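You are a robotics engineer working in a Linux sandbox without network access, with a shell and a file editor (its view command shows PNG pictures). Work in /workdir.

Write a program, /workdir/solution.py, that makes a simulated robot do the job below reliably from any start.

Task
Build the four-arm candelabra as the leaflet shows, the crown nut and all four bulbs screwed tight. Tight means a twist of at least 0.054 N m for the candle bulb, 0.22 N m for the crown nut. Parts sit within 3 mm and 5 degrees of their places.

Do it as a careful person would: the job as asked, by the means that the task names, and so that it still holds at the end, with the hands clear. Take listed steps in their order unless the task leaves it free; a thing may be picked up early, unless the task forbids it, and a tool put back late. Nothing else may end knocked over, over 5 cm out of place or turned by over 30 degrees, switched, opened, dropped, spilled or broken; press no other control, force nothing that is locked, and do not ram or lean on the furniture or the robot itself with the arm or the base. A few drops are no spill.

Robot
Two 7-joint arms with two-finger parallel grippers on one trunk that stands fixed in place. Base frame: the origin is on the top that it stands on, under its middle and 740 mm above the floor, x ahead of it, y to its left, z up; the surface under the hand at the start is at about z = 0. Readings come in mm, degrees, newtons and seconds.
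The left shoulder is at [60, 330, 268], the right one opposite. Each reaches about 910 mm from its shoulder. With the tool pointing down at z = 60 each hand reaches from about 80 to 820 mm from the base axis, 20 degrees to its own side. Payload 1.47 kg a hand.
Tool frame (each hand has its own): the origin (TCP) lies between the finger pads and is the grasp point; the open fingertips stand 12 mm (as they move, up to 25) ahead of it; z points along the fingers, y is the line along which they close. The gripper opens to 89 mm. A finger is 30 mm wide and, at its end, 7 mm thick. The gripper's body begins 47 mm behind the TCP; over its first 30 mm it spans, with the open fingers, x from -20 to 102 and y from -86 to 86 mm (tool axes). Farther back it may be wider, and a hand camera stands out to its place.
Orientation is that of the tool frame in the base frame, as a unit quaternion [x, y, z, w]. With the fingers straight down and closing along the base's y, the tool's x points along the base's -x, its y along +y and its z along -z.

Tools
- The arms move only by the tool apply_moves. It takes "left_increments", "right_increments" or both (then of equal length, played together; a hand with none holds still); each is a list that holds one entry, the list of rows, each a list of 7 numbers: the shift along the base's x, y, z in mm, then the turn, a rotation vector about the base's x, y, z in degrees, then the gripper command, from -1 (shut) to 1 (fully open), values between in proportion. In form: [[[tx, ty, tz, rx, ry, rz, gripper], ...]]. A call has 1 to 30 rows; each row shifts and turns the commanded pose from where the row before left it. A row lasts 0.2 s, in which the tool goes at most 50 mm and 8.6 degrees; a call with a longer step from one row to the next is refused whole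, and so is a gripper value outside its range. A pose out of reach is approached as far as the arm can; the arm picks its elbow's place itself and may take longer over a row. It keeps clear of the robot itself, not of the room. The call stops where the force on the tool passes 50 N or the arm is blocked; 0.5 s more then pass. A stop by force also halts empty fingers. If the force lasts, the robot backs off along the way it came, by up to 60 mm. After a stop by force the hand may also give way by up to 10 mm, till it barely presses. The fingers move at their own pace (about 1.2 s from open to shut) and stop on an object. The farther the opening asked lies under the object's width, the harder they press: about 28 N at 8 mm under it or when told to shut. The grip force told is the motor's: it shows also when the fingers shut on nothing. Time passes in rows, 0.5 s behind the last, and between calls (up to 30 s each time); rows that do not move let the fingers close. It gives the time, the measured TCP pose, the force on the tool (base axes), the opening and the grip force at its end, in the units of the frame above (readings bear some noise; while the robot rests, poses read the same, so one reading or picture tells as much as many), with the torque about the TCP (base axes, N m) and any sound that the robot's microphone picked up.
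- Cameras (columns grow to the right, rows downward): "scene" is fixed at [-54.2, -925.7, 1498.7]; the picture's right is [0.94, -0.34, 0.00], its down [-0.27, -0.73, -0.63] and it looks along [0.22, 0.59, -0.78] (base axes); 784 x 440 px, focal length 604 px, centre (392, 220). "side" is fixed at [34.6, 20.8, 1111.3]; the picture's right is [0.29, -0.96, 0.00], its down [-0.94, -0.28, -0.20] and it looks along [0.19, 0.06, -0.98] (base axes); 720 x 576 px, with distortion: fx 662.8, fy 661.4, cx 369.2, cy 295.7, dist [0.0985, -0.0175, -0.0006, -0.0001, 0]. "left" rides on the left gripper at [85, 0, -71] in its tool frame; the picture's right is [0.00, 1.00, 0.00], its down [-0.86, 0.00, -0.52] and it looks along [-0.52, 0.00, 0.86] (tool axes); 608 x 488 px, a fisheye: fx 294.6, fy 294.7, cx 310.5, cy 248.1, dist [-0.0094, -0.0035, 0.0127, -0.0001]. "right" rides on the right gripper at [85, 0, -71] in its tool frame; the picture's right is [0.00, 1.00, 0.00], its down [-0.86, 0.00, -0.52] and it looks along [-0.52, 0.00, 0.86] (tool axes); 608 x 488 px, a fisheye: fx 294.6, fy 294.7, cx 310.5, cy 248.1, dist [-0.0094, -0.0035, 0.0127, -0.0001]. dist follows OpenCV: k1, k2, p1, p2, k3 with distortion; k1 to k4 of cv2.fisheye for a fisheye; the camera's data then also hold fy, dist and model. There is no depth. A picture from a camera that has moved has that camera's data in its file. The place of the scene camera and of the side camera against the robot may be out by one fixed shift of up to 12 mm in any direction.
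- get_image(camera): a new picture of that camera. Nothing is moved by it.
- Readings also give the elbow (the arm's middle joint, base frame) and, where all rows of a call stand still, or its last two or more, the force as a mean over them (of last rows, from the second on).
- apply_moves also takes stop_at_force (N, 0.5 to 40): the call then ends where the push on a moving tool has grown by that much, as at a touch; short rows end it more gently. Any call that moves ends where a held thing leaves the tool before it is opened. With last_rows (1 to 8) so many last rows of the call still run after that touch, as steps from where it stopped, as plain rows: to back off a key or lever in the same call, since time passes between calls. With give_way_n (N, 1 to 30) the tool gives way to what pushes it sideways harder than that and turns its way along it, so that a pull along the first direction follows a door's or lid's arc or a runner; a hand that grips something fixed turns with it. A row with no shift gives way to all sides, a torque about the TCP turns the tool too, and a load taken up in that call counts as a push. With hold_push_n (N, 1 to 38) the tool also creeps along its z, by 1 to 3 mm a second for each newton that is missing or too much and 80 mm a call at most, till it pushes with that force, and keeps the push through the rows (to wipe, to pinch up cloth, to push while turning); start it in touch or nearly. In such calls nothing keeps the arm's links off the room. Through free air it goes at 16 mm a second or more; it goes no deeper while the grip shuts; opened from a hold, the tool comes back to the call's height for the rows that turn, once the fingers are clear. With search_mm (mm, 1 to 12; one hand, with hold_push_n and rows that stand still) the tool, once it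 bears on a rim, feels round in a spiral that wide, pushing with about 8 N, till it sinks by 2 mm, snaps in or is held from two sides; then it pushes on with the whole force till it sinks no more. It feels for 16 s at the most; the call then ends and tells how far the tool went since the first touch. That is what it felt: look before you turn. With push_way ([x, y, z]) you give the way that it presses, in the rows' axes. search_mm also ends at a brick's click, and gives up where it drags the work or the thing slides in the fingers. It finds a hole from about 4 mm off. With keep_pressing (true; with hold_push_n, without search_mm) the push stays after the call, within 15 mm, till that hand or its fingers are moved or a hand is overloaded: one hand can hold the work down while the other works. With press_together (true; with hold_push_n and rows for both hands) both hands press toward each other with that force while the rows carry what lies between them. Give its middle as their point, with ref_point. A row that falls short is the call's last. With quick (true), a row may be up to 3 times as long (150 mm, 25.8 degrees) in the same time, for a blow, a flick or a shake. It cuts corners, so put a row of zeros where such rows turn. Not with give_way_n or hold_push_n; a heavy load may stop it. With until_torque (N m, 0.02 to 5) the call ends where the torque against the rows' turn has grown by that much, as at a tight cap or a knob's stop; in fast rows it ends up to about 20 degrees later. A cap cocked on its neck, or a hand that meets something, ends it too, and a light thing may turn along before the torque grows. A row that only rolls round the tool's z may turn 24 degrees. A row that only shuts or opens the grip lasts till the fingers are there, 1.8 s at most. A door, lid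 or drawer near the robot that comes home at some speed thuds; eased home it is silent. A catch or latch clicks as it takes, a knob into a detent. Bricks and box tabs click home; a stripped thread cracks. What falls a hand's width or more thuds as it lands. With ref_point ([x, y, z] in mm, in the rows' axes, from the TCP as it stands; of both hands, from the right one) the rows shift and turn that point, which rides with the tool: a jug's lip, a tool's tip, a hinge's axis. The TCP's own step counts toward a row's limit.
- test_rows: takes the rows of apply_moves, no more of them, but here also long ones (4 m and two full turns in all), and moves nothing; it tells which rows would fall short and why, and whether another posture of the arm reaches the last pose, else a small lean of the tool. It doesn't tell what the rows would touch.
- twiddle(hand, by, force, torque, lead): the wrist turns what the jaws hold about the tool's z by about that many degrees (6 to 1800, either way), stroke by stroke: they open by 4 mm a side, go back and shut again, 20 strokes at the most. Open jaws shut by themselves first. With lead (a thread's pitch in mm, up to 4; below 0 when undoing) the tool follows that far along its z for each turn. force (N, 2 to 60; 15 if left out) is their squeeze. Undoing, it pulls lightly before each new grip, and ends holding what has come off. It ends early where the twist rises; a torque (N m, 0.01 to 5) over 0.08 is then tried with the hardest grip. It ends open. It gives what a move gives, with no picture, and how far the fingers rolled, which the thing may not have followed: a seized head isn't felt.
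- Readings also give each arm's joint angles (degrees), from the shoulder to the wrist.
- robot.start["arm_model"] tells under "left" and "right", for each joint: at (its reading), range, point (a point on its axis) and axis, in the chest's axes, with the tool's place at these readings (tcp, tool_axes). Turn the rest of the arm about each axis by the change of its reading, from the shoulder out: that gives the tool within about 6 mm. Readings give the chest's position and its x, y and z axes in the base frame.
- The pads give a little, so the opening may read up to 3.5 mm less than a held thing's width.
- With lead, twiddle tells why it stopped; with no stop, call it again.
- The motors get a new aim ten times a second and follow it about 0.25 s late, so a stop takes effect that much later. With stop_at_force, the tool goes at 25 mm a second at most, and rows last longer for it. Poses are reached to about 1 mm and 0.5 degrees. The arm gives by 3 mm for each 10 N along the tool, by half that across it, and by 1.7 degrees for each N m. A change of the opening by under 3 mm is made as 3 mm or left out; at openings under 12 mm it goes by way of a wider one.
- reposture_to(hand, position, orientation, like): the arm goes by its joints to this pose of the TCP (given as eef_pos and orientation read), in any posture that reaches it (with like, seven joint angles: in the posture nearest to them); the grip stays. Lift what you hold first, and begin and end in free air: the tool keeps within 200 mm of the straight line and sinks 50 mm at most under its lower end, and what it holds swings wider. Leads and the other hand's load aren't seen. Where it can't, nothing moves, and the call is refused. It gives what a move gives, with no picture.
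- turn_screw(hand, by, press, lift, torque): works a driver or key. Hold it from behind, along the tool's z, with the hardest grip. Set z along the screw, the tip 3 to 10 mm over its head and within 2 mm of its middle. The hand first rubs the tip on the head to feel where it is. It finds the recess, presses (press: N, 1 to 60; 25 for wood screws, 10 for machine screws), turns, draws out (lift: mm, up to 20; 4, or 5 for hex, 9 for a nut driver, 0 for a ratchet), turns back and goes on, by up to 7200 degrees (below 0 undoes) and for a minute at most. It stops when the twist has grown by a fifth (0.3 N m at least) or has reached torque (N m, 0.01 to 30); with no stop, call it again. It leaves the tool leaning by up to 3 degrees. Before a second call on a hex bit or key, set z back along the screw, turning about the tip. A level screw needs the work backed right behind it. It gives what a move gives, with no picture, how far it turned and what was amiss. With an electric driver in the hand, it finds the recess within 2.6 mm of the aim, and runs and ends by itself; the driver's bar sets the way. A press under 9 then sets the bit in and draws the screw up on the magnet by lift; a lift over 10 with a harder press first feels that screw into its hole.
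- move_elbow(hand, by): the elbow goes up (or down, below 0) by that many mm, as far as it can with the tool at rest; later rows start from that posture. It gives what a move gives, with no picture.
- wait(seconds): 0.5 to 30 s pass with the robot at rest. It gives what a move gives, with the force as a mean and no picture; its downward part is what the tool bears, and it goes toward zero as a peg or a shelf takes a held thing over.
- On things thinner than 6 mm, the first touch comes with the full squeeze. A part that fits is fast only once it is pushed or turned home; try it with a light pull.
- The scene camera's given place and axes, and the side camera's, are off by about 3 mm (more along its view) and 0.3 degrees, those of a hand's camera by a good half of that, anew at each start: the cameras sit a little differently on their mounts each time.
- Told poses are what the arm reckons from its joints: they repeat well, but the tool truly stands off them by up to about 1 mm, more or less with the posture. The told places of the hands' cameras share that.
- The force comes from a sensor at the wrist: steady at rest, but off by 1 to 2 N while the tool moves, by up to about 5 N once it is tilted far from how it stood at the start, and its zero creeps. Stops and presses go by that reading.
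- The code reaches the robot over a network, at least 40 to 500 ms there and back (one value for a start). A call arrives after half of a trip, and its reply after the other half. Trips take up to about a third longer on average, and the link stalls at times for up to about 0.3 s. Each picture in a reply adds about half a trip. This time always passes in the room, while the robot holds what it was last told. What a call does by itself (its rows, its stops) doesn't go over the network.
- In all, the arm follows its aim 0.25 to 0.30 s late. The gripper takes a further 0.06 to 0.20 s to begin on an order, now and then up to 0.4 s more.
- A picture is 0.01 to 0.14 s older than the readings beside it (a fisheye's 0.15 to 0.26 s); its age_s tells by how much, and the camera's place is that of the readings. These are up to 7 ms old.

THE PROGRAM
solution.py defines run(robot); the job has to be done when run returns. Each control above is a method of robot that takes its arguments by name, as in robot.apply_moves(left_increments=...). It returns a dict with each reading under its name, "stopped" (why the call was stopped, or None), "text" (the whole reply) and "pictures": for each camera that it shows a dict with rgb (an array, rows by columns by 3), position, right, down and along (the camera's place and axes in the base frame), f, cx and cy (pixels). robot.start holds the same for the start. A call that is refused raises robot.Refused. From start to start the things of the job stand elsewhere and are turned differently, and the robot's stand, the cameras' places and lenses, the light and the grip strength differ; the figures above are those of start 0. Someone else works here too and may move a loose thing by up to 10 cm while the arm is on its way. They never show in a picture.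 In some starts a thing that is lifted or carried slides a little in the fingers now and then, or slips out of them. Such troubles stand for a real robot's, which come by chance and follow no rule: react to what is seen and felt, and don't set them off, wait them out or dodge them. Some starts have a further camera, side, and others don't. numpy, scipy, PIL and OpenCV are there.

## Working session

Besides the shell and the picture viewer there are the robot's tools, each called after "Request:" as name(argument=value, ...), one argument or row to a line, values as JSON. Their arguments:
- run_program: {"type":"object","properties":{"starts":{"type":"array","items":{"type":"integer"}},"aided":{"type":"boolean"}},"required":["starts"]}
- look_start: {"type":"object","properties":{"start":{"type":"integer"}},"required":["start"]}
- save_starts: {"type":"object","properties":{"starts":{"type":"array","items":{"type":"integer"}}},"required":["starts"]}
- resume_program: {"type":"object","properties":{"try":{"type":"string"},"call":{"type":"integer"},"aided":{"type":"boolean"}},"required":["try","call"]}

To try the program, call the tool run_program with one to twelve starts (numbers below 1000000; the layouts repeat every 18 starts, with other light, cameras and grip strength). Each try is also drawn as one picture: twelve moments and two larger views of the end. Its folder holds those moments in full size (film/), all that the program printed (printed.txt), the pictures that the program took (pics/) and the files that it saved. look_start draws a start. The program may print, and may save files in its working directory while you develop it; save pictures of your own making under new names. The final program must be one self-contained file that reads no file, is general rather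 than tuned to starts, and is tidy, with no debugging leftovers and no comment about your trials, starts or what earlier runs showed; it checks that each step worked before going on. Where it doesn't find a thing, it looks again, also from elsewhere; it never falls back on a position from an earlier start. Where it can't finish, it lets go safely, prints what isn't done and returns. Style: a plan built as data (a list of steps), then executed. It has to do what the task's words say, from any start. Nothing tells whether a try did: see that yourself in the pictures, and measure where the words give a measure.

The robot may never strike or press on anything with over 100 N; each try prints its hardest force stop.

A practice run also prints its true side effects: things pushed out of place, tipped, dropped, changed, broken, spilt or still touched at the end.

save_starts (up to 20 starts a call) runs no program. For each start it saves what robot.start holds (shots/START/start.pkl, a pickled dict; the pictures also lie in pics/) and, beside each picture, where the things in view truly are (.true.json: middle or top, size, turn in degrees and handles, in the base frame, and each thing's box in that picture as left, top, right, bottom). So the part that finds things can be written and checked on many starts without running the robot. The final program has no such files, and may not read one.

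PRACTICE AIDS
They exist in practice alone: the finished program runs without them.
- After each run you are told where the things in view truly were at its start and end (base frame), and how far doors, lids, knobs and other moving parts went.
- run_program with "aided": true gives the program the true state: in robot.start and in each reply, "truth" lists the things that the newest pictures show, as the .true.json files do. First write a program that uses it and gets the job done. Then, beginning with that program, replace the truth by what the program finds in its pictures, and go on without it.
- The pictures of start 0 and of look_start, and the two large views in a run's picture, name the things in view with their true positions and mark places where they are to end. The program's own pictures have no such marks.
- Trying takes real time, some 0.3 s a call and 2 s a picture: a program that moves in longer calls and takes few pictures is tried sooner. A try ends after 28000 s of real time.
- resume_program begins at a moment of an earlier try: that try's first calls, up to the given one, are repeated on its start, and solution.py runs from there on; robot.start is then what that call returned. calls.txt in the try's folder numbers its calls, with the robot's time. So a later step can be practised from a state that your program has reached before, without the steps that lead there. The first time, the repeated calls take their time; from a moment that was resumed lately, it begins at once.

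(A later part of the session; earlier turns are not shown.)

View /workdir/v/m.png

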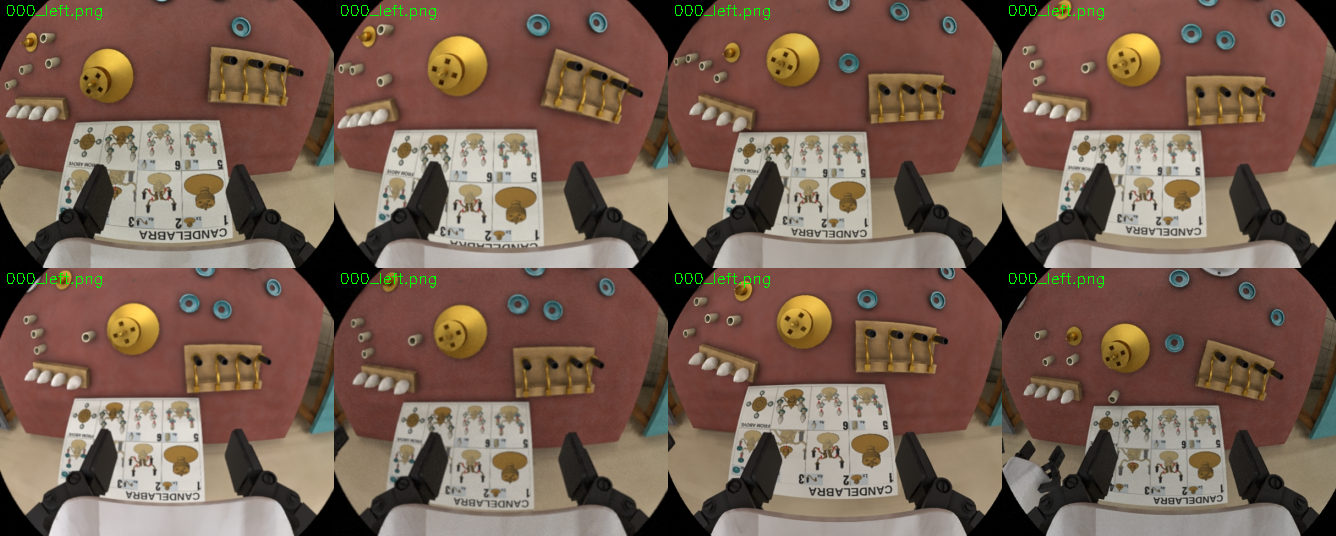

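```bash
cd /workdir && ls -la . src dev runs shots | head -120 && cat src/a_geometry.py src/b_view.py
```

```text
.:
total 52
drwxr-xr-x  9 agent agent  4096 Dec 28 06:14 .
drwxr-xr-x 22 root  root   4096 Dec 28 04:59 ..
drwxr-xr-x  2 agent agent  4096 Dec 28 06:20 dev
-rw-r--r--  1 agent agent   666 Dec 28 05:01 dump.py
drwxr-xr-x  2 agent agent  4096 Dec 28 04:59 pics
drwxr-xr-x 18 agent agent  4096 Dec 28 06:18 runs
drwxr-xr-x 28 agent agent  4096 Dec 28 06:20 shots
-rw-r--r--  1 agent agent 11051 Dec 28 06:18 solution.py
drwxr-xr-x  2 agent agent  4096 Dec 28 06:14 src
drwxr-xr-x  3 agent agent  4096 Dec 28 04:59 start0
drwxr-xr-x  2 agent agent  4096 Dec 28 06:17 v

dev:
total 120
drwxr-xr-x 2 agent agent 4096 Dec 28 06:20 .
drwxr-xr-x 9 agent agent 4096 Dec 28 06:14 ..
-rw-r--r-- 1 agent agent 2451 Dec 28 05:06 base.py
-rw-r--r-- 1 agent agent 5960 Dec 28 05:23 core.py
-rw-r--r-- 1 agent agent 2093 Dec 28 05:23 dv.py
-rw-r--r-- 1 agent agent 1686 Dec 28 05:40 exp10.py
-rw-r--r-- 1 agent agent  685 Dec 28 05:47 exp11.py
-rw-r--r-- 1 agent agent 2231 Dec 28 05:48 exp12.py
-rw-r--r-- 1 agent agent 3025 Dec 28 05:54 exp13.py
-rw-r--r-- 1 agent agent  841 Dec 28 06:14 exp14.py
-rw-r--r-- 1 agent agent 1658 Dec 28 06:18 exp15.py
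-rw-r--r-- 1 agent agent 1282 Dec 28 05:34 exp9.py
-rw-r--r-- 1 agent agent 4726 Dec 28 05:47 hand0.py
-rw-r--r-- 1 agent agent 4313 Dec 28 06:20 lib.py
-rw-r--r-- 1 agent agent  683 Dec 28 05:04 mont.py
-rw-r--r-- 1 agent agent  491 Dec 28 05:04 t1.py
-rw-r--r-- 1 agent agent 1661 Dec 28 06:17 t10.py
-rw-r--r-- 1 agent agent 1583 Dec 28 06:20 t11.py
-rw-r--r-- 1 agent agent 2329 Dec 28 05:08 t2.py
-rw-r--r-- 1 agent agent 1047 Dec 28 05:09 t3.py
-rw-r--r-- 1 agent agent  397 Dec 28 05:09 t4.py
-rw-r--r-- 1 agent agent  473 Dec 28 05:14 t5.py
-rw-r--r-- 1 agent agent 1944 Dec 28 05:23 t6.py
-rw-r--r-- 1 agent agent 1479 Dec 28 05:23 t7.py
-rw-r--r-- 1 agent agent 1414 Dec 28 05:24 t8.py
-rw-r--r-- 1 agent agent  318 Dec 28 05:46 t9.py
-rw-r--r-- 1 agent agent 2881 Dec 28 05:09 vis.py

runs:
total 72
drwxr-xr-x 18 agent agent 4096 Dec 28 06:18 .
drwxr-xr-x  9 agent agent 4096 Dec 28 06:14 ..
drwxr-xr-x  3 agent agent 4096 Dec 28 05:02 002_start14
drwxr-xr-x  4 agent agent 4096 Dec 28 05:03 003_start0
drwxr-xr-x  4 agent agent 4096 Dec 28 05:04 004_start0
drwxr-xr-x  4 agent agent 4096 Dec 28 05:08 005_start0
drwxr-xr-x  4 agent agent 4096 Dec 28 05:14 006_start0
drwxr-xr-x  4 agent agent 4096 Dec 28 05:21 007_start0
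drwxr-xr-x  4 agent agent 4096 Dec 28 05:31 008_start0
drwxr-xr-x  4 agent agent 4096 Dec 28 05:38 009_start0
drwxr-xr-x  4 agent agent 4096 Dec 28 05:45 010_start0
drwxr-xr-x  3 agent agent 4096 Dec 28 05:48 011_start0
drwxr-xr-x  4 agent agent 4096 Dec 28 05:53 012_start0
drwxr-xr-x  4 agent agent 4096 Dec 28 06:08 013_start0
drwxr-xr-x  4 agent agent 4096 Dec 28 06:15 014_start1
drwxr-xr-x  4 agent agent 4096 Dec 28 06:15 014_start14
drwxr-xr-x  4 agent agent 4096 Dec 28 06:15 014_start17
drwxr-xr-x  4 agent agent 4096 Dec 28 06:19 015_start0

shots:
total 112
drwxr-xr-x 28 agent agent 4096 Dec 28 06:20 .
drwxr-xr-x  9 agent agent 4096 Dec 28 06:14 ..
drwxr-xr-x  3 agent agent 4096 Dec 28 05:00 0
drwxr-xr-x  3 agent agent 4096 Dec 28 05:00 1
drwxr-xr-x  3 agent agent 4096 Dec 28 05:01 10
drwxr-xr-x  3 agent agent 4096 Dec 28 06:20 100
drwxr-xr-x  3 agent agent 4096 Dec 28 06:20 1001
drwxr-xr-x  3 agent agent 4096 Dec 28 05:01 11
drwxr-xr-x  3 agent agent 4096 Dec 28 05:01 12
drwxr-xr-x  3 agent agent 4096 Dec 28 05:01 13
drwxr-xr-x  3 agent agent 4096 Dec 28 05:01 14
drwxr-xr-x  3 agent agent 4096 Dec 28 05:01 15
drwxr-xr-x  3 agent agent 4096 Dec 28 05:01 16
drwxr-xr-x  3 agent agent 4096 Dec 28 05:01 17
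drwxr-xr-x  3 agent agent 4096 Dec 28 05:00 2
drwxr-xr-x  3 agent agent 4096 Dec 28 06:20 2345
drwxr-xr-x  3 agent agent 4096 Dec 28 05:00 3
drwxr-xr-x  3 agent agent 4096 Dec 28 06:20 31337
drwxr-xr-x  3 agent agent 4096 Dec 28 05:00 4
drwxr-xr-x  3 agent agent 4096 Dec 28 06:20 424242
drwxr-xr-x  3 agent agent 4096 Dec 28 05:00 5
drwxr-xr-x  3 agent agent 4096 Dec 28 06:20 500003
drwxr-xr-x  3 agent agent 4096 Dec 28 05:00 6
drwxr-xr-x  3 agent agent 4096 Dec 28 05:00 7
drwxr-xr-x  3 agent agent 4096 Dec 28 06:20 77777
drwxr-xr-x  3 agent agent 4096 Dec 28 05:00 8
drwxr-xr-x  3 agent agent 4096 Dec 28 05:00 9
drwxr-xr-x  3 agent agent 4096 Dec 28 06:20 918273

src:
total 24
drwxr-xr-x 2 agent agent 4096 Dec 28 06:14 .
drwxr-xr-x 9 agent agent 4096 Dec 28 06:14 ..
-rw-r--r-- 1 agent agent 2517 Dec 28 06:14 a_geometry.py
-rw-r--r-- 1 agent agent 1796 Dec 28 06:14 b_view.py
-rw-r--r-- 1 agent agent 3839 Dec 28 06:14 c_hand.py
-rw-r--r-- 1 agent agent 1241 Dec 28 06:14 dev_hooks.py
"""Builds the four-arm candelabra: arms, crown nut, drip cups, sleeves and bulbs.

Lengths are mm and angles degrees. A pose of a hand is (x, y, z, yaw, lean x, lean y):
the tool points down, is leant by the lean vector and then turned about the vertical by yaw.
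"""
import itertools
from collections import namedtuple

import cv2
import numpy as np
from scipy import ndimage
from scipy.spatial.transform import Rotation


# ---------------------------------------------------------------- geometry

UP = np.array([0.0, 0.0, 1.0])
DOWN = np.diag([-1.0, 1.0, -1.0])


def turn(vector):
    return Rotation.from_rotvec(vector, degrees=True).as_matrix()


def turn_of(matrix):
    return Rotation.from_matrix(matrix).as_rotvec(degrees=True)


def spin(angle):
    return turn([0, 0, angle])


def way(angle):
    angle = np.radians(angle)
    return np.stack([np.cos(angle), np.sin(angle), 0 * angle], -1)


def bearing(v):
    return np.degrees(np.arctan2(v[1], v[0]))


def length(v):
    return np.linalg.norm(v, axis=-1)


def unit(v):
    return v / (length(v)[..., None] + 1e-12)


def wrap(angle, period=360):
    return (angle + period / 2) % period - period / 2


def tilt(axis):
    return np.degrees(np.arccos(np.clip(axis[2], -1, 1)))


def swing(axis):
    """The shortest turn that takes the vertical to the axis."""
    return tilt(axis) * way(bearing(axis) + 90)


def grid(*axes):
    return np.stack(np.meshgrid(*axes, indexing="ij"), -1)


def pose_of(point, yaw, lean=(0, 0)):
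    return np.array([*point, yaw, lean[0], lean[1]], float)


def axes_of(pose):
    return spin(pose[3]) @ turn([pose[4], pose[5], 0]) @ DOWN


def shifted(pose, shift):
    return pose + np.r_[shift, 0, 0, 0]


class Frame:
    """A rigid placement: axes R and origin p."""

    def __init__(self, R, p):
        self.R, self.p = np.array(R, float), np.array(p, float)

    def __call__(self, points):
        return points @ self.R.T + self.p

    def __matmul__(self, other):
        return Frame(self.R @ other.R, self(other.p))

    def inverse(self):
        return Frame(self.R.T, -self.p @ self.R)

    def moved(self, change):
        """Shifted and turned by six numbers in its own axes."""
        return self @ Frame(turn(change[3:]), change[:3])

    @property
    def axis(self):
        return self.R[:, 2]

    @property
    def yaw(self):
        return bearing(self.R[:, 0])


def standing(point, yaw=0):
    return Frame(spin(yaw), point)


def frame_of(pose):
    return Frame(axes_of(pose), pose[:3])


# ---------------------------------------------------------------- pictures

CAMERA = Frame([[0, -0.8559, -0.5171], [1, 0, 0], [0, -0.5171, 0.8559]], [85, 0, -70.4])


class View:
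    """A picture from a hand's fisheye camera; mount is that hand's camera correction."""

    def __init__(self, picture, mount, opening):
        told = np.array([picture["right"], picture["down"], picture["along"]]).T
        self.tool = Frame(Rotation.from_matrix(told).as_matrix(), picture["position"]) @ CAMERA.inverse()
        self.rgb = np.array(picture["rgb"], np.uint8)
        self.focal = np.array([picture["f"], picture.get("fy", picture["f"])])
        self.centre = np.array([picture["cx"], picture["cy"]])
        self.dist = np.array(picture["dist"])
        self.mount, self.opening = mount, opening

    @property
    def camera(self):
        return self.tool @ Frame(turn(self.mount[3:]) @ CAMERA.R, CAMERA.p + self.mount[:3])

    def stretch(self, angle):
        return np.polyval(np.r_[self.dist[::-1], 1], angle ** 2)

    def pixels(self, points):
        q = self.camera.inverse()(points)
        r = np.hypot(q[..., 0], q[..., 1]) + 1e-9
        angle = np.minimum(np.arctan2(r, q[..., 2]), 1.4)
        return q[..., :2] * (angle * self.stretch(angle) / r)[..., None] * self.focal + self.centre

    def rays(self, pixels):
        q = (np.asarray(pixels, float) - self.centre) / self.focal
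        r = angle = length(q) + 1e-9
        for _ in range(8):
            angle = r / self.stretch(angle)
        return np.concatenate([q * (np.sin(angle) / r)[..., None], np.cos(angle)[..., None]], -1) @ self.camera.R.T

    def on_level(self, pixels, z):
        eye, d = self.camera.p, self.rays(pixels)
        return eye + d * ((z - eye[2]) / np.minimum(d[..., 2], -1e-3))[..., None]
```

```bash
cd /workdir && cat src/c_hand.py src/dev_hooks.py && cat dev/core.py
```

```text
# ---------------------------------------------------------------- hands

OPEN = 89.0
STILL = np.zeros(6)


class Failed(Exception):
    """A try at a step did not work."""


class Hand:
    """One arm with its gripper and camera. aim is the pose last commanded."""

    def __init__(self, robot, side):
        self.robot, self.side = robot, side
        self.sign = 1 if side == "left" else -1
        self.shoulder = np.array([60.0, 330.0 * self.sign, 268.0])
        self.mount, self.offsets = np.zeros(6), []
        self.call("wait", seconds=0.5)
        self.take_over()

    def call(self, control, **arguments):
        self.reply = getattr(self.robot, control)(**arguments)
        trace(self, control, arguments)  #DEV

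    def read(self, name):
        return np.array(self.reply[f"{self.side}_{name}"], float)

    def heading(self, point):
        return bearing(point[:3] - self.shoulder)

    def around(self, radius, heading, z):
        """A point by its distance from the arm's column and its angle toward the arm's own side."""
        return self.shoulder * [1, 1, 0] + radius * way(self.sign * heading) + z * UP

    def measured(self):
        point, level = self.read("eef_pos"), Rotation.from_quat(self.read("orientation")).as_matrix() @ DOWN
        lean = swing(level[:, 2])
        yaw = bearing((turn(-lean) @ level)[:, 0])
        wound = self.heading(point) + self.sign * (self.read("joint angles")[6] + 170)
        return pose_of(point, wound + wrap(yaw - wound), spin(-yaw) @ lean)

    def take_over(self):
        self.aim, self.opening = self.measured(), min(OPEN, float(self.read("width")))

    def rows(self, start, goals, step, degrees):
        """Rows through the goals, rounded as the robot rounds them, and the frame they end at."""
        rows, at = [], frame_of(start)
        for a, b in zip([start, *goals], goals):
            turned = abs(b[3] - a[3]) + length(b[4:] - a[4:])
            count = int(np.ceil(max(length(b[:3] - a[:3]) / step, turned / degrees, 1)))
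            for pose in np.linspace(a, b, count + 1)[1:]:
                row = np.round(np.r_[pose[:3] - at.p, turn_of(axes_of(pose) @ at.R.T)], 1)
                at = Frame(turn(row[3:]) @ at.R, at.p + row[:3])
                rows.append(row)
        return rows

    def increments(self, rows):
        return {f"{self.side}_increments": [[[*map(float, row), 2 * self.opening / OPEN - 1] for row in rows]]}

    def reaches(self, goals):
        rows = self.rows(self.aim, goals, 400, 60)
        try:
            return "fall short" not in self.robot.test_rows(**self.increments(rows))["text"]
        except self.robot.Refused:
            return False

    def move(self, *goals, step=40, degrees=8, rest=0, **options):
        """Moves through the goals and tells whether it arrived."""
        rows = self.rows(self.aim, goals, step, degrees) + [STILL] * rest
        for first in range(0, len(rows), 30):
            self.call("apply_moves", **self.increments(rows[first:first + 30]), **options)
            if self.reply["stopped"]:
                break
        goal, now = goals[-1], self.measured()
        arrived = not self.reply["stopped"] and length(now[:3] - goal[:3]) < 2.5 and length(now[3:] - goal[3:]) < 2.5
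        self.aim = goal.copy() if arrived and "hold_push_n" not in options else now
        return arrived

    def grip(self, opening):
        self.opening = min(opening, OPEN)
        self.call("apply_moves", **self.increments([STILL]))

    def look(self):
        picture = self.robot.get_image(camera=self.side)["pictures"][self.side]
        view = View(picture, self.mount, float(self.read("width")))
        self.offsets.append(view.tool.p - self.read("eef_pos"))
        view.tool.p -= np.median(self.offsets, axis=0)
        keep(self, view, picture)  #DEV
        return view
import pickle, time
LOG = open('log.txt', 'w')
np.set_printoptions(suppress=True, precision=1, linewidth=200)
CALLS = [0]; SHOTS = []
def say(*a):
    print(*[round(float(x), 2) if isinstance(x, (float, np.floating)) else x for x in a], file=LOG, flush=True)
def trace(hand, control, arguments):
    r = hand.reply
    extra = {k: v for k, v in r.items() if not k.startswith(('left_', 'right_', 'chest', 'stops so')) and k not in ('text', 'time', 'pictures', 'truth') and v is not None and 'joints allow' not in k and not k.startswith('stopped in')}
    opts = {k: v for k, v in arguments.items() if 'increments' not in k and k != 'hand'}
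    say('   .', r['time'], hand.side[0], control[:5], hand.measured(), 'F', hand.read('wrist_force'), 'Mz', float(hand.read('moment')[2]), 'w', float(hand.read('width')), 'j7', float(hand.read('joint angles')[6]), opts or '', str(extra)[:170] if extra else '')
def keep(hand, view, picture):
    view.tag = len(SHOTS)
    SHOTS.append(dict(side=hand.side, picture={k: v for k, v in picture.items() if k != 'rgb'}, R=view.tool.R, p=view.tool.p.copy(), opening=view.opening, mount=hand.mount.copy(), time=hand.reply['time']))
    pickle.dump(SHOTS, open('shots.pkl', 'wb'))
    say('   # pic', view.tag)
import cv2
import numpy as np
from scipy.spatial.transform import Rotation

UP = np.array([0.0, 0.0, 1.0])
CAMERA_AT = np.array([85.0, 0.0, -70.4])
CAMERA_AXES = np.array([[0, -0.8559, -0.5171], [1, 0, 0], [0, -0.5171, 0.8559]])


def turn(vector):
    return Rotation.from_rotvec(vector, degrees=True).as_matrix()


def turn_of(matrix):
    return Rotation.from_matrix(matrix).as_rotvec(degrees=True)


def spin(angle):
    return turn([0, 0, angle])


def way(angle):
    angle = np.radians(angle)
    return np.stack([np.cos(angle), np.sin(angle), 0 * angle], -1)


def bearing(v):
    return np.degrees(np.arctan2(v[1], v[0]))


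def unit(v):
    return v / (np.linalg.norm(v, axis=-1, keepdims=True) + 1e-12)


class View:
    def __init__(self, picture, mount):
        told = np.array([picture["right"], picture["down"], picture["along"]]).T
        self.R = Rotation.from_matrix(told @ CAMERA_AXES.T).as_matrix()
        self.p = np.array(picture["position"]) - self.R @ CAMERA_AT
        self.rgb = picture["rgb"]
        self.focal = np.array([picture["f"], picture.get("fy", picture["f"])])
        self.centre = np.array([picture["cx"], picture["cy"]])
        self.dist = np.array(picture["dist"])
        self.mount = np.array(mount, float)

    @property
    def eye(self):
        return self.p + self.R @ (CAMERA_AT + self.mount[:3])

    @property
    def axes(self):
        return self.R @ turn(self.mount[3:]) @ CAMERA_AXES

    def stretch(self, angle):
        return np.polyval(np.r_[self.dist[::-1], 1], angle ** 2)

    def pixels(self, points):
        q = (points - self.eye) @ self.axes
        r = np.hypot(q[..., 0], q[..., 1]) + 1e-9
        angle = np.arctan2(r, q[..., 2])
        return q[..., :2] * (angle * self.stretch(angle) / r)[..., None] * self.focal + self.centre

    def rays(self, pixels):
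        q = (np.asarray(pixels, float) - self.centre) / self.focal
        r = angle = np.linalg.norm(q, axis=-1) + 1e-9
        for _ in range(8):
            angle = r / self.stretch(angle)
        return np.concatenate([q * (np.sin(angle) / r)[..., None], np.cos(angle)[..., None]], -1) @ self.axes.T

    def on_level(self, pixels, z):
        d = self.rays(pixels)
        return self.eye + d * ((z - self.eye[2]) / np.minimum(d[..., 2], -1e-3))[..., None]

    def sample(self, image, pixels, outside=0):
        flat = pixels.reshape(-1, pixels.shape[-2], 2).astype(np.float32)
        got = cv2.remap(image, flat, None, cv2.INTER_LINEAR, borderMode=cv2.BORDER_CONSTANT, borderValue=(outside,) * 4)
        return got.reshape(pixels.shape[:-1] + image.shape[2:])


DARK = np.array([-0.58, -0.58, -0.58])
BRIGHT = -DARK
ANY = np.zeros(3)


def edge(points, tangent, outward, tint):
    return np.concatenate(np.broadcast_arrays(points, tangent, outward, tint), -1).reshape(-1, 12)


def line(a, b, outward, tint, n=8):
    a, b = np.array(a, float), np.array(b, float)
    return edge(np.linspace(a, b, n), unit(b - a), np.array(outward, float), tint)


def ring(radius, z, tint, n=48, centre=(0, 0, 0)):
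    angles = np.arange(n) * 360 / n
    return edge(radius * way(angles) + z * UP + centre, way(angles + 90), way(angles), tint)


def find_edges(view, at, normal, tint, reach):
    steps = np.arange(-reach - 1.5, reach + 1.51, 0.5)
    side = normal[:, ::-1] * [1, -1]
    grid = at[:, None] + normal[:, None] * steps[:, None]
    image = view.rgb.astype(np.float32)
    profile = sum(view.sample(image, grid + k * side[:, None]) for k in (-1, 0, 1)) / 3
    fall = profile[:, :-4] + profile[:, 1:-3] - profile[:, 3:-1] - profile[:, 4:]
    steps = steps[2:-2]
    signed = np.einsum("nsc,nc->ns", fall, tint)
    score = np.where(tint.any(1)[:, None], signed, np.linalg.norm(fall, axis=2)) / 3
    peak = (score[:, 1:-1] >= score[:, :-2]) & (score[:, 1:-1] >= score[:, 2:])
    best = 1 + np.argmax(peak * score[:, 1:-1] * (1 - 0.4 * (steps[1:-1] / reach) ** 2), axis=1)
    n = np.arange(len(at))
    a, b, c = score[n, best - 1], score[n, best], score[n, best + 1]
    shift = steps[best] + 0.5 * np.clip(0.5 * (c - a) / np.maximum(2 * b - a - c, 1e-6), -0.5, 0.5)
    return shift, np.where(peak[n, best - 1], b, 0)


def measure(view, outline, reach):
    at = view.pixels(outline[:, :3])
    along = unit(view.pixels(outline[:, :3] + 0.1 * outline[:, 3:6]) - at)
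    normal = along[:, ::-1] * [1, -1]
    normal *= np.sign(np.sum(normal * (view.pixels(outline[:, :3] + 0.1 * outline[:, 6:9]) - at), 1, keepdims=True) + 1e-12)
    shift, strength = find_edges(view, at, normal, outline[:, 9:], reach)
    return at + normal * shift[:, None], normal, strength


def placed(outline, R, p):
    return np.hstack([outline[:, :3] @ R.T + p, outline[:, 3:6] @ R.T, outline[:, 6:9] @ R.T, outline[:, 9:]])


def solve(residuals, x, prior, rounds=4, scale=0.4):
    for _ in range(rounds):
        r = residuals(x)
        J = np.stack([(residuals(x + d) - r) / 0.01 for d in 0.01 * np.eye(len(x))], 1)
        w = 1 / (1 + (r / scale) ** 2) / (3 * scale) ** 2
        mean, spread = prior
        H = J.T @ (J * w[:, None]) + np.diag(1 / spread ** 2)
        x = x - np.linalg.solve(H, J.T @ (w * r) + (x - mean) / spread ** 2)
    return x


def finger_outline(g=(16.5,51.13,9.08,10.5,-14.06,44.4)):
    xa,ya,tip,zc,xd,yi=g;o=[]
    for s in(1,-1):
        o+=[line([xa,s*ya,tip-13],[xa,s*ya,tip-2],[0,s,0],DARK,10),
            line([xa,s*(ya-4),tip],[xa,s*(ya-1.3),tip],[0,0,1],DARK,5),
            line([-10,s*yi,zc],[10,s*yi,zc],[0,0,1],DARK,12),
            line([xd,s*yi,zc-30],[xd,s*yi,zc-5],[0,-s,0],DARK,12)]
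    return np.vstack(o)


def hub_outline(g=(21,5,34)):
    r,h,R=g
    sides = [line([r + h * u[0] - 3.3 * t[0], h * u[1] - 3.3 * t[1], 0], [r + h * u[0] + 3.3 * t[0], h * u[1] + 3.3 * t[1], 0], u, DARK, 4)
             for u, t in zip(way(np.arange(4) * 90), way(np.arange(4) * 90 + 90))]
    return np.vstack([placed(np.vstack(sides), spin(90 * k), 0) for k in range(4)] + [ring(R, 0, ANY)])
```

```bash
cd /workdir && cat dev/t7.py dev/dv.py dev/hand0.py dev/exp14.py dev/t10.py dev/mont.py
```

```text
from dv import *
from core import *
P=pickle.load(open('runs/005_start0/pics.pkl','rb'))
for h in('left','right'):
  for src in('cam','eef'):
    V=[]
    for hh,rd,c in P:
        if hh==h and rd[h+'_width']>80:
            v=View(c,np.zeros(6))
            if src=='eef': v.p=np.array(rd[h+'_eef_pos']);v.R=Rotation.from_quat(rd[h+'_orientation']).as_matrix()
            V.append(v)
    V=V[:5]+V[-1:] if len(sys.argv)>1 else V
    x=np.r_[np.zeros(6),327,80,84,-72,21,5,34];x0=x.copy();sp=np.r_[2,2,2,.3,.3,.3,5,5,5,5,1,1,1]
    def out(x,v):
        v.mount=x[:6]
        return np.vstack([placed(finger_outline(),v.R,v.p),placed(hub_outline(x[10:]),spin(x[9]),x[6:9])])
    for reach in(10,10,6,3,2,2):
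        M=[measure(v,out(x,v),reach) for v in V]
        def res(x): return np.concatenate([np.sum((v.pixels(out(x,v)[:,:3])-at)*n,1)*(st>8) for v,(at,n,st) in zip(V,M)])
        x=solve(res,x,(x0,sp),3,.4 if reach<4 else reach/4)
    R=res(x).reshape(len(V),-1)
    print(h,src,x,'mad finger',np.median(abs(R[:,:78])).round(2),'socket',np.median(abs(R[:,78:142])).round(2),'rim',np.median(abs(R[:,142:])).round(2))
    E=[]
    for v in V:
        y=x[6:10].copy()
        o=lambda y:placed(hub_outline(x[10:]),spin(y[3]),y[:3])
        for reach in(3,2):
            at,n,st=measure(v,o(y),reach)
            y=solve(lambda y:np.sum((v.pixels(o(y)[:,:3])-at)*n,1)*(st>8),y,(x[6:10],np.array([5,5,.01,5])))
        E.append(y-x[6:10])
    print(np.array(E).T[[0,1,3]])
import sys;sys.path.insert(0,'/workdir/dev')
import pickle,json,glob,cv2,numpy as np
np.set_printoptions(suppress=True,precision=2,linewidth=170)
def loadpic(f):
    f=f.replace('.png','');d=json.load(open(f+'.json'));d['rgb']=cv2.imread(f+'.png')[:,:,::-1].copy();return d
def tile(ims,cols):
    h=max(i.shape[0] for i in ims);w=max(i.shape[1] for i in ims);R=(len(ims)+cols-1)//cols
    M=np.zeros((R*h,cols*w,3),np.uint8)
    for k,i in enumerate(ims): M[k//cols*h:k//cols*h+i.shape[0],k%cols*w:k%cols*w+i.shape[1]]=i
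    return M
def overlay(v,sets,size=400,pad=12,gamma=1,box=None):
    allp=np.vstack([s[0] for s in sets]) if box is None else np.array(box)
    lo,hi=allp.min(0)-pad,allp.max(0)+pad;c=(lo+hi)/2;s=size/max(hi-lo)
    M=np.array([[-s,0,size/2+s*c[0]],[0,-s,size/2+s*c[1]]])
    im=cv2.warpAffine((255*(v.rgb[:,:,::-1]/255.)**gamma).astype(np.uint8),M,(size,size),flags=cv2.INTER_CUBIC)
    for p,col in sets:
        for q in p@M[:,:2].T+M[:,2]: cv2.circle(im,tuple((q*8).round().astype(int).tolist()),10,col,-1,cv2.LINE_AA,3)
    return im
def rect(v,o,ex,ey,xr,yr,s=8,grid=10,gamma=1):
    X,Y=np.meshgrid(np.arange(xr[0],xr[1],1/s),np.arange(yr[1],yr[0],-1/s))
    uv=v.pixels(np.array(o,float)+X[...,None]*np.array(ex)+Y[...,None]*np.array(ey)).astype(np.float32)
    im=cv2.remap((255*(v.rgb[:,:,::-1]/255.)**gamma).astype(np.uint8),uv[...,0],uv[...,1],cv2.INTER_CUBIC)
    if grid:
        o2=im.copy()
        for x in range(int(np.ceil(xr[0]/grid))*grid,int(xr[1]),grid):
            px=int(round((x-xr[0])*s));cv2.line(o2,(px,0),(px,im.shape[0]),(0,255,0),1);cv2.putText(im,str(x),(px+2,12),0,.4,(255,255,255),1)
        for y in range(int(np.ceil(yr[0]/grid))*grid,int(yr[1]),grid):
            py=int(round((yr[1]-y)*s));cv2.line(o2,(0,py),(im.shape[1],py),(0,255,0),1);cv2.putText(im,str(y),(2,py-2),0,.4,(255,255,255),1)
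        im=cv2.addWeighted(im,.7,o2,.3,0)
    return im
def side(v,o,xr,yr,s=8,grid=10,gamma=1):
    d=np.array([o[0],o[1],0.])-v.eye;d[2]=0;d/=np.linalg.norm(d)
    return rect(v,[o[0],o[1],0],[d[1],-d[0],0],[0,0,1],xr,yr,s,grid,gamma)

import pickle
LOG = open('log.txt','w')
np.set_printoptions(suppress=True,precision=2,linewidth=170)
def say(*a): print(*a, file=LOG, flush=True)
PICS=[]
DOWN = np.diag([-1.0, 1.0, -1.0])
MOUNT={'right':[-2.2,2.3,3.05,.2,-.24,.03],'left':[.15,.52,1.15,-.13,-.05,0]}

class Hand:
    def __init__(self, robot, side):
        self.robot, self.side = robot, side
        self.state = robot.start if side+'_width' in robot.start else robot.wait(seconds=.5)
        self.opening = min(89,self.read('width'))
        self.sync()
        self.mount=MOUNT[side]; self.off=[]
    def read(self, name): return np.array(self.state[f"{self.side}_{name}"], float)
    def sync(self):
        self.p = self.read('eef_pos'); self.R = Rotation.from_quat(self.read('orientation')).as_matrix()
    def yaw_at(self,R,p):
        shoulder=np.array([60,330 if self.side=='left' else -330,0])
        head=bearing(p-shoulder); y=bearing((R@DOWN)[:,1])-90
        return head+((y-head+35)%360-35 if self.side=='left' else (y-head-35)%360+35-360)
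    def show(self,tag):
        l=self.state;h=self.side
        e=Rotation.from_matrix(Rotation.from_quat(self.read('orientation')).as_matrix()@DOWN).as_euler('ZYX',degrees=True)
        extra={k:v for k,v in l.items() if not k.startswith(('left_','right_','chest')) and k not in('text','time','pictures','truth') and v is not None and 'joints allow' not in k and not k.startswith('stopped in')}
        say(tag,l['time'],'p',self.read('eef_pos'),'ypr',e.round(1),'F',self.read('wrist_force'),'M',self.read('moment'),'w',l[h+'_width'],l[h+'_grasp_force'],'j7',l[h+'_joint angles'][6],str(extra)[:330] if extra else '')
    def play(self, steps, **options):
        rows=[[float(v) for v in s]+[self.opening/44.5-1] for s in steps]
        self.state=self.robot.apply_moves(**{self.side+'_increments':[rows]},**options)
        for s in steps:
            self.p=self.p+s[:3]; self.R=turn(s[3:])@self.R
        if np.linalg.norm(self.read('eef_pos')-self.p)>4 and not self.state['stopped'] and 'hold_push_n' not in options:
            say('SHORT',self.p,self.read('eef_pos'),self.state['text'][:400]); self.sync(); return False
        if self.state['stopped'] or 'hold_push_n' in options or 'give_way_n' in options: self.sync()
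        return not self.state['stopped']
    def go(self,p=None,yaw=None,lean=None,step=40,rest=0,astep=8,by=None,**options):
        p0,R0=self.p,self.R; y0=self.yaw_at(R0,p0); l0=turn_of(spin(-y0)@R0@DOWN)
        p=p0 if p is None else np.array(p,float)
        y1=self.yaw_at(spin(y0 if yaw is None else yaw)@DOWN,p); l1=l0 if lean is None else np.array([0,-lean,0.])
        if by is not None: y1=y0+by
        n=int(max(1,np.ceil(np.linalg.norm(p-p0)/step),np.ceil((abs(y1-y0)+np.linalg.norm(l1-l0))/astep)))
        q,Q,steps=p0,R0,[]
        for t in np.arange(1,n+1)/n:
            d=np.round(p0+t*(p-p0)-q,1); w=np.round(turn_of(spin(y0+t*(y1-y0))@turn(l0+t*(l1-l0))@DOWN@Q.T),1)
            q,Q=q+d,turn(w)@Q; steps.append(np.r_[d,w])
        steps+=[np.zeros(6)]*rest
        for k in range(0,len(steps),30):
            if not self.play(steps[k:k+30],**options): return False
        return True
    def test(self,*goals):
        q,Q=self.p,self.R; y0=self.yaw_at(Q,q); l0=turn_of(spin(-y0)@Q@DOWN); rows=[]
        for p,yaw,lean in goals:
            p=np.array(p,float); y1=self.yaw_at(spin(yaw)@DOWN,p); l1=np.array([0,-lean,0.]); p0=q
            n=int(1+abs(y1-y0)//60)
            for t in np.arange(1,n+1)/n:
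                d=p0+t*(p-p0)-q; w=turn_of(spin(y0+t*(y1-y0))@turn(l0+t*(l1-l0))@DOWN@Q.T); q,Q=q+d,turn(w)@Q
                rows.append([*map(float,d),*map(float,w),self.opening/44.5-1])
            y0,l0=y1,l1
        return self.robot.test_rows(**{self.side+'_increments':[rows]})
    def grip(self,w):
        self.opening=w; self.play([np.zeros(6)])
    def look(self):
        c=self.robot.get_image(camera=self.side)['pictures'][self.side]
        PICS.append((self.side,{k:v for k,v in self.state.items() if k not in('pictures','truth')},c,self.p.copy(),self.R.copy()))
        v=View(c,self.mount); self.off.append(v.p-self.read('eef_pos')); v.p=v.p-np.median(self.off,0)
        return v
    def call(self,name,**k):
        self.state=getattr(self.robot,name)(hand=self.side,**k); self.sync(); self.opening=min(89,float(self.read('width')))

def circ(V,x0,tint,sz=3):
    x0=np.array(x0,float);x=x0.copy();sp=np.array([5,5,sz,.3])
    o=lambda x:ring(x[3],x[2],tint,centre=[x[0],x[1],0])
    for reach in(8,4,2,2):
        M=[measure(v,o(x),reach) for v in V]
        x=solve(lambda x:np.concatenate([np.sum((v.pixels(o(x)[:,:3])-at)*n,1)*(st>5) for v,(at,n,st) in zip(V,M)]),x,(x0,sp),3,.4 if reach<4 else reach/4)
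    return x
def run(robot):
    hands=[Hand(robot,'left'),Hand(robot,'right')]
    S=np.array([t['centre'] for t in robot.start['truth'] if 'stand' in t['name']][0])*[1,1,0]
    def at(h,r,a,z=380,off=90,lean=(0,20)):
        p=h.around(r,a,z); return pose_of(p,h.heading(p)+h.sign*off,lean)
    for h in hands: h.move(shifted(h.aim,[0,0,380-h.aim[2]]))
    hands[1].move(at(hands[1],330,35))
    for h in hands:
        for r,a in((300,65),(300,25),(520,10),(520,-30),(300,-15),(300,-55)):
            h.move(at(h,r,a),rest=2); h.look()
        h.move(pose_of(S+[0,0,260],h.aim[3]))
        for off,back,z in((40,80,150),(130,20,170),(220,80,190),(310,50,150),(175,60,230)):
            yaw=h.heading(S)+h.sign*off
            h.move(pose_of(S+z*UP+back*way(yaw),yaw),rest=2); h.look()
        h.move(shifted(h.aim,[0,0,150]),at(h,330,0),at(h,330,35))
import sys,pickle,cv2,numpy as np
sys.path.insert(0,'/workdir/dev'); from dv import tile
def proj(c,X):
    q=(X-c['position'])@np.array([c['right'],c['down'],c['along']]).T
    r=np.hypot(q[...,0],q[...,1])+1e-9; a=np.minimum(np.arctan2(r,q[...,2]),1.4)
    d=list(c.get('dist',[0]*5))
    if c.get('model')=='fisheye': rd=a*np.polyval(d[::-1]+[1],a*a)
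    else:
        t=np.tan(np.minimum(a,.9)); rd=t*np.polyval([d[4],d[1],d[0],1],t*t)
    return q[...,:2]*(rd/r)[...,None]*[c['f'],c.get('fy',c['f'])]+[c['cx'],c['cy']]
ims=[]
X=np.stack(np.meshgrid(np.arange(1200,-500,-6),np.arange(1200,-1000,-6),[0],indexing='ij'),-1)[:,:,0].astype(float)
for s in range(18):
    d=pickle.load(open(f'/workdir/shots/{s}/start.pkl','rb')); M=np.zeros(X.shape,np.uint8)
    print(s,d['pictures']['scene'].get('model'),end=' ')
    for k,c in d['pictures'].items():
        uv=proj(c,X).astype(np.float32); im=cv2.remap(c['rgb'],uv,None,cv2.INTER_LINEAR).astype(float)+1
        r,g,b=im.transpose(2,0,1); m=(r>1.35*g)&(np.log(g/b)<.5*np.log(r/g))&(r>40)
        M[...,0 if k=='scene' else 1 if k in('left','right') else 2]|=m.astype(np.uint8)*255
    m=cv2.morphologyEx(M.max(2),cv2.MORPH_OPEN,np.ones((5,5),np.uint8)); n,l,st,_=cv2.connectedComponentsWithStats(m)
    P=X[l==1+np.argmax(st[1:,4])][:,:2]
    A=np.arange(-75,75,.5); D=P@np.array([np.cos(np.radians(A)),np.sin(np.radians(A))]); k=np.argmin(np.ptp(D,axis=0)); print(A[k],D[:,k].min().round(),D[:,k].max().round(),np.ptp(D[:,k]).round())
    cv2.putText(M,str(s),(5,20),0,.6,(255,255,255));ims.append(M)
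cv2.imwrite('/workdir/v/m.png',cv2.resize(tile(ims,6),None,fx=.75,fy=.75,interpolation=cv2.INTER_AREA))
import sys,cv2,numpy as np
# usage: mont.py out cols scale [rot] files...
out=sys.argv[1];cols=int(sys.argv[2]);sc=float(sys.argv[3]);fs=sys.argv[4:]
rot=False
if fs[0]=='rot': rot=True;fs=fs[1:]
ims=[]
for f in fs:
    im=cv2.imread(f)
    if rot: im=im[::-1,::-1].copy()
    im=cv2.resize(im,None,fx=sc,fy=sc,interpolation=cv2.INTER_CUBIC if sc>=1 else cv2.INTER_AREA)
    cv2.putText(im,f.split('/')[-1],(5,15),0,0.5,(0,255,0),1);ims.append(im)
h=max(i.shape[0] for i in ims);w=max(i.shape[1] for i in ims)
R=(len(ims)+cols-1)//cols
M=np.zeros((R*h,cols*w,3),np.uint8)
for k,i in enumerate(ims): M[k//cols*h:k//cols*h+i.shape[0],k%cols*w:k%cols*w+i.shape[1]]=i
cv2.imwrite(out,M)
```

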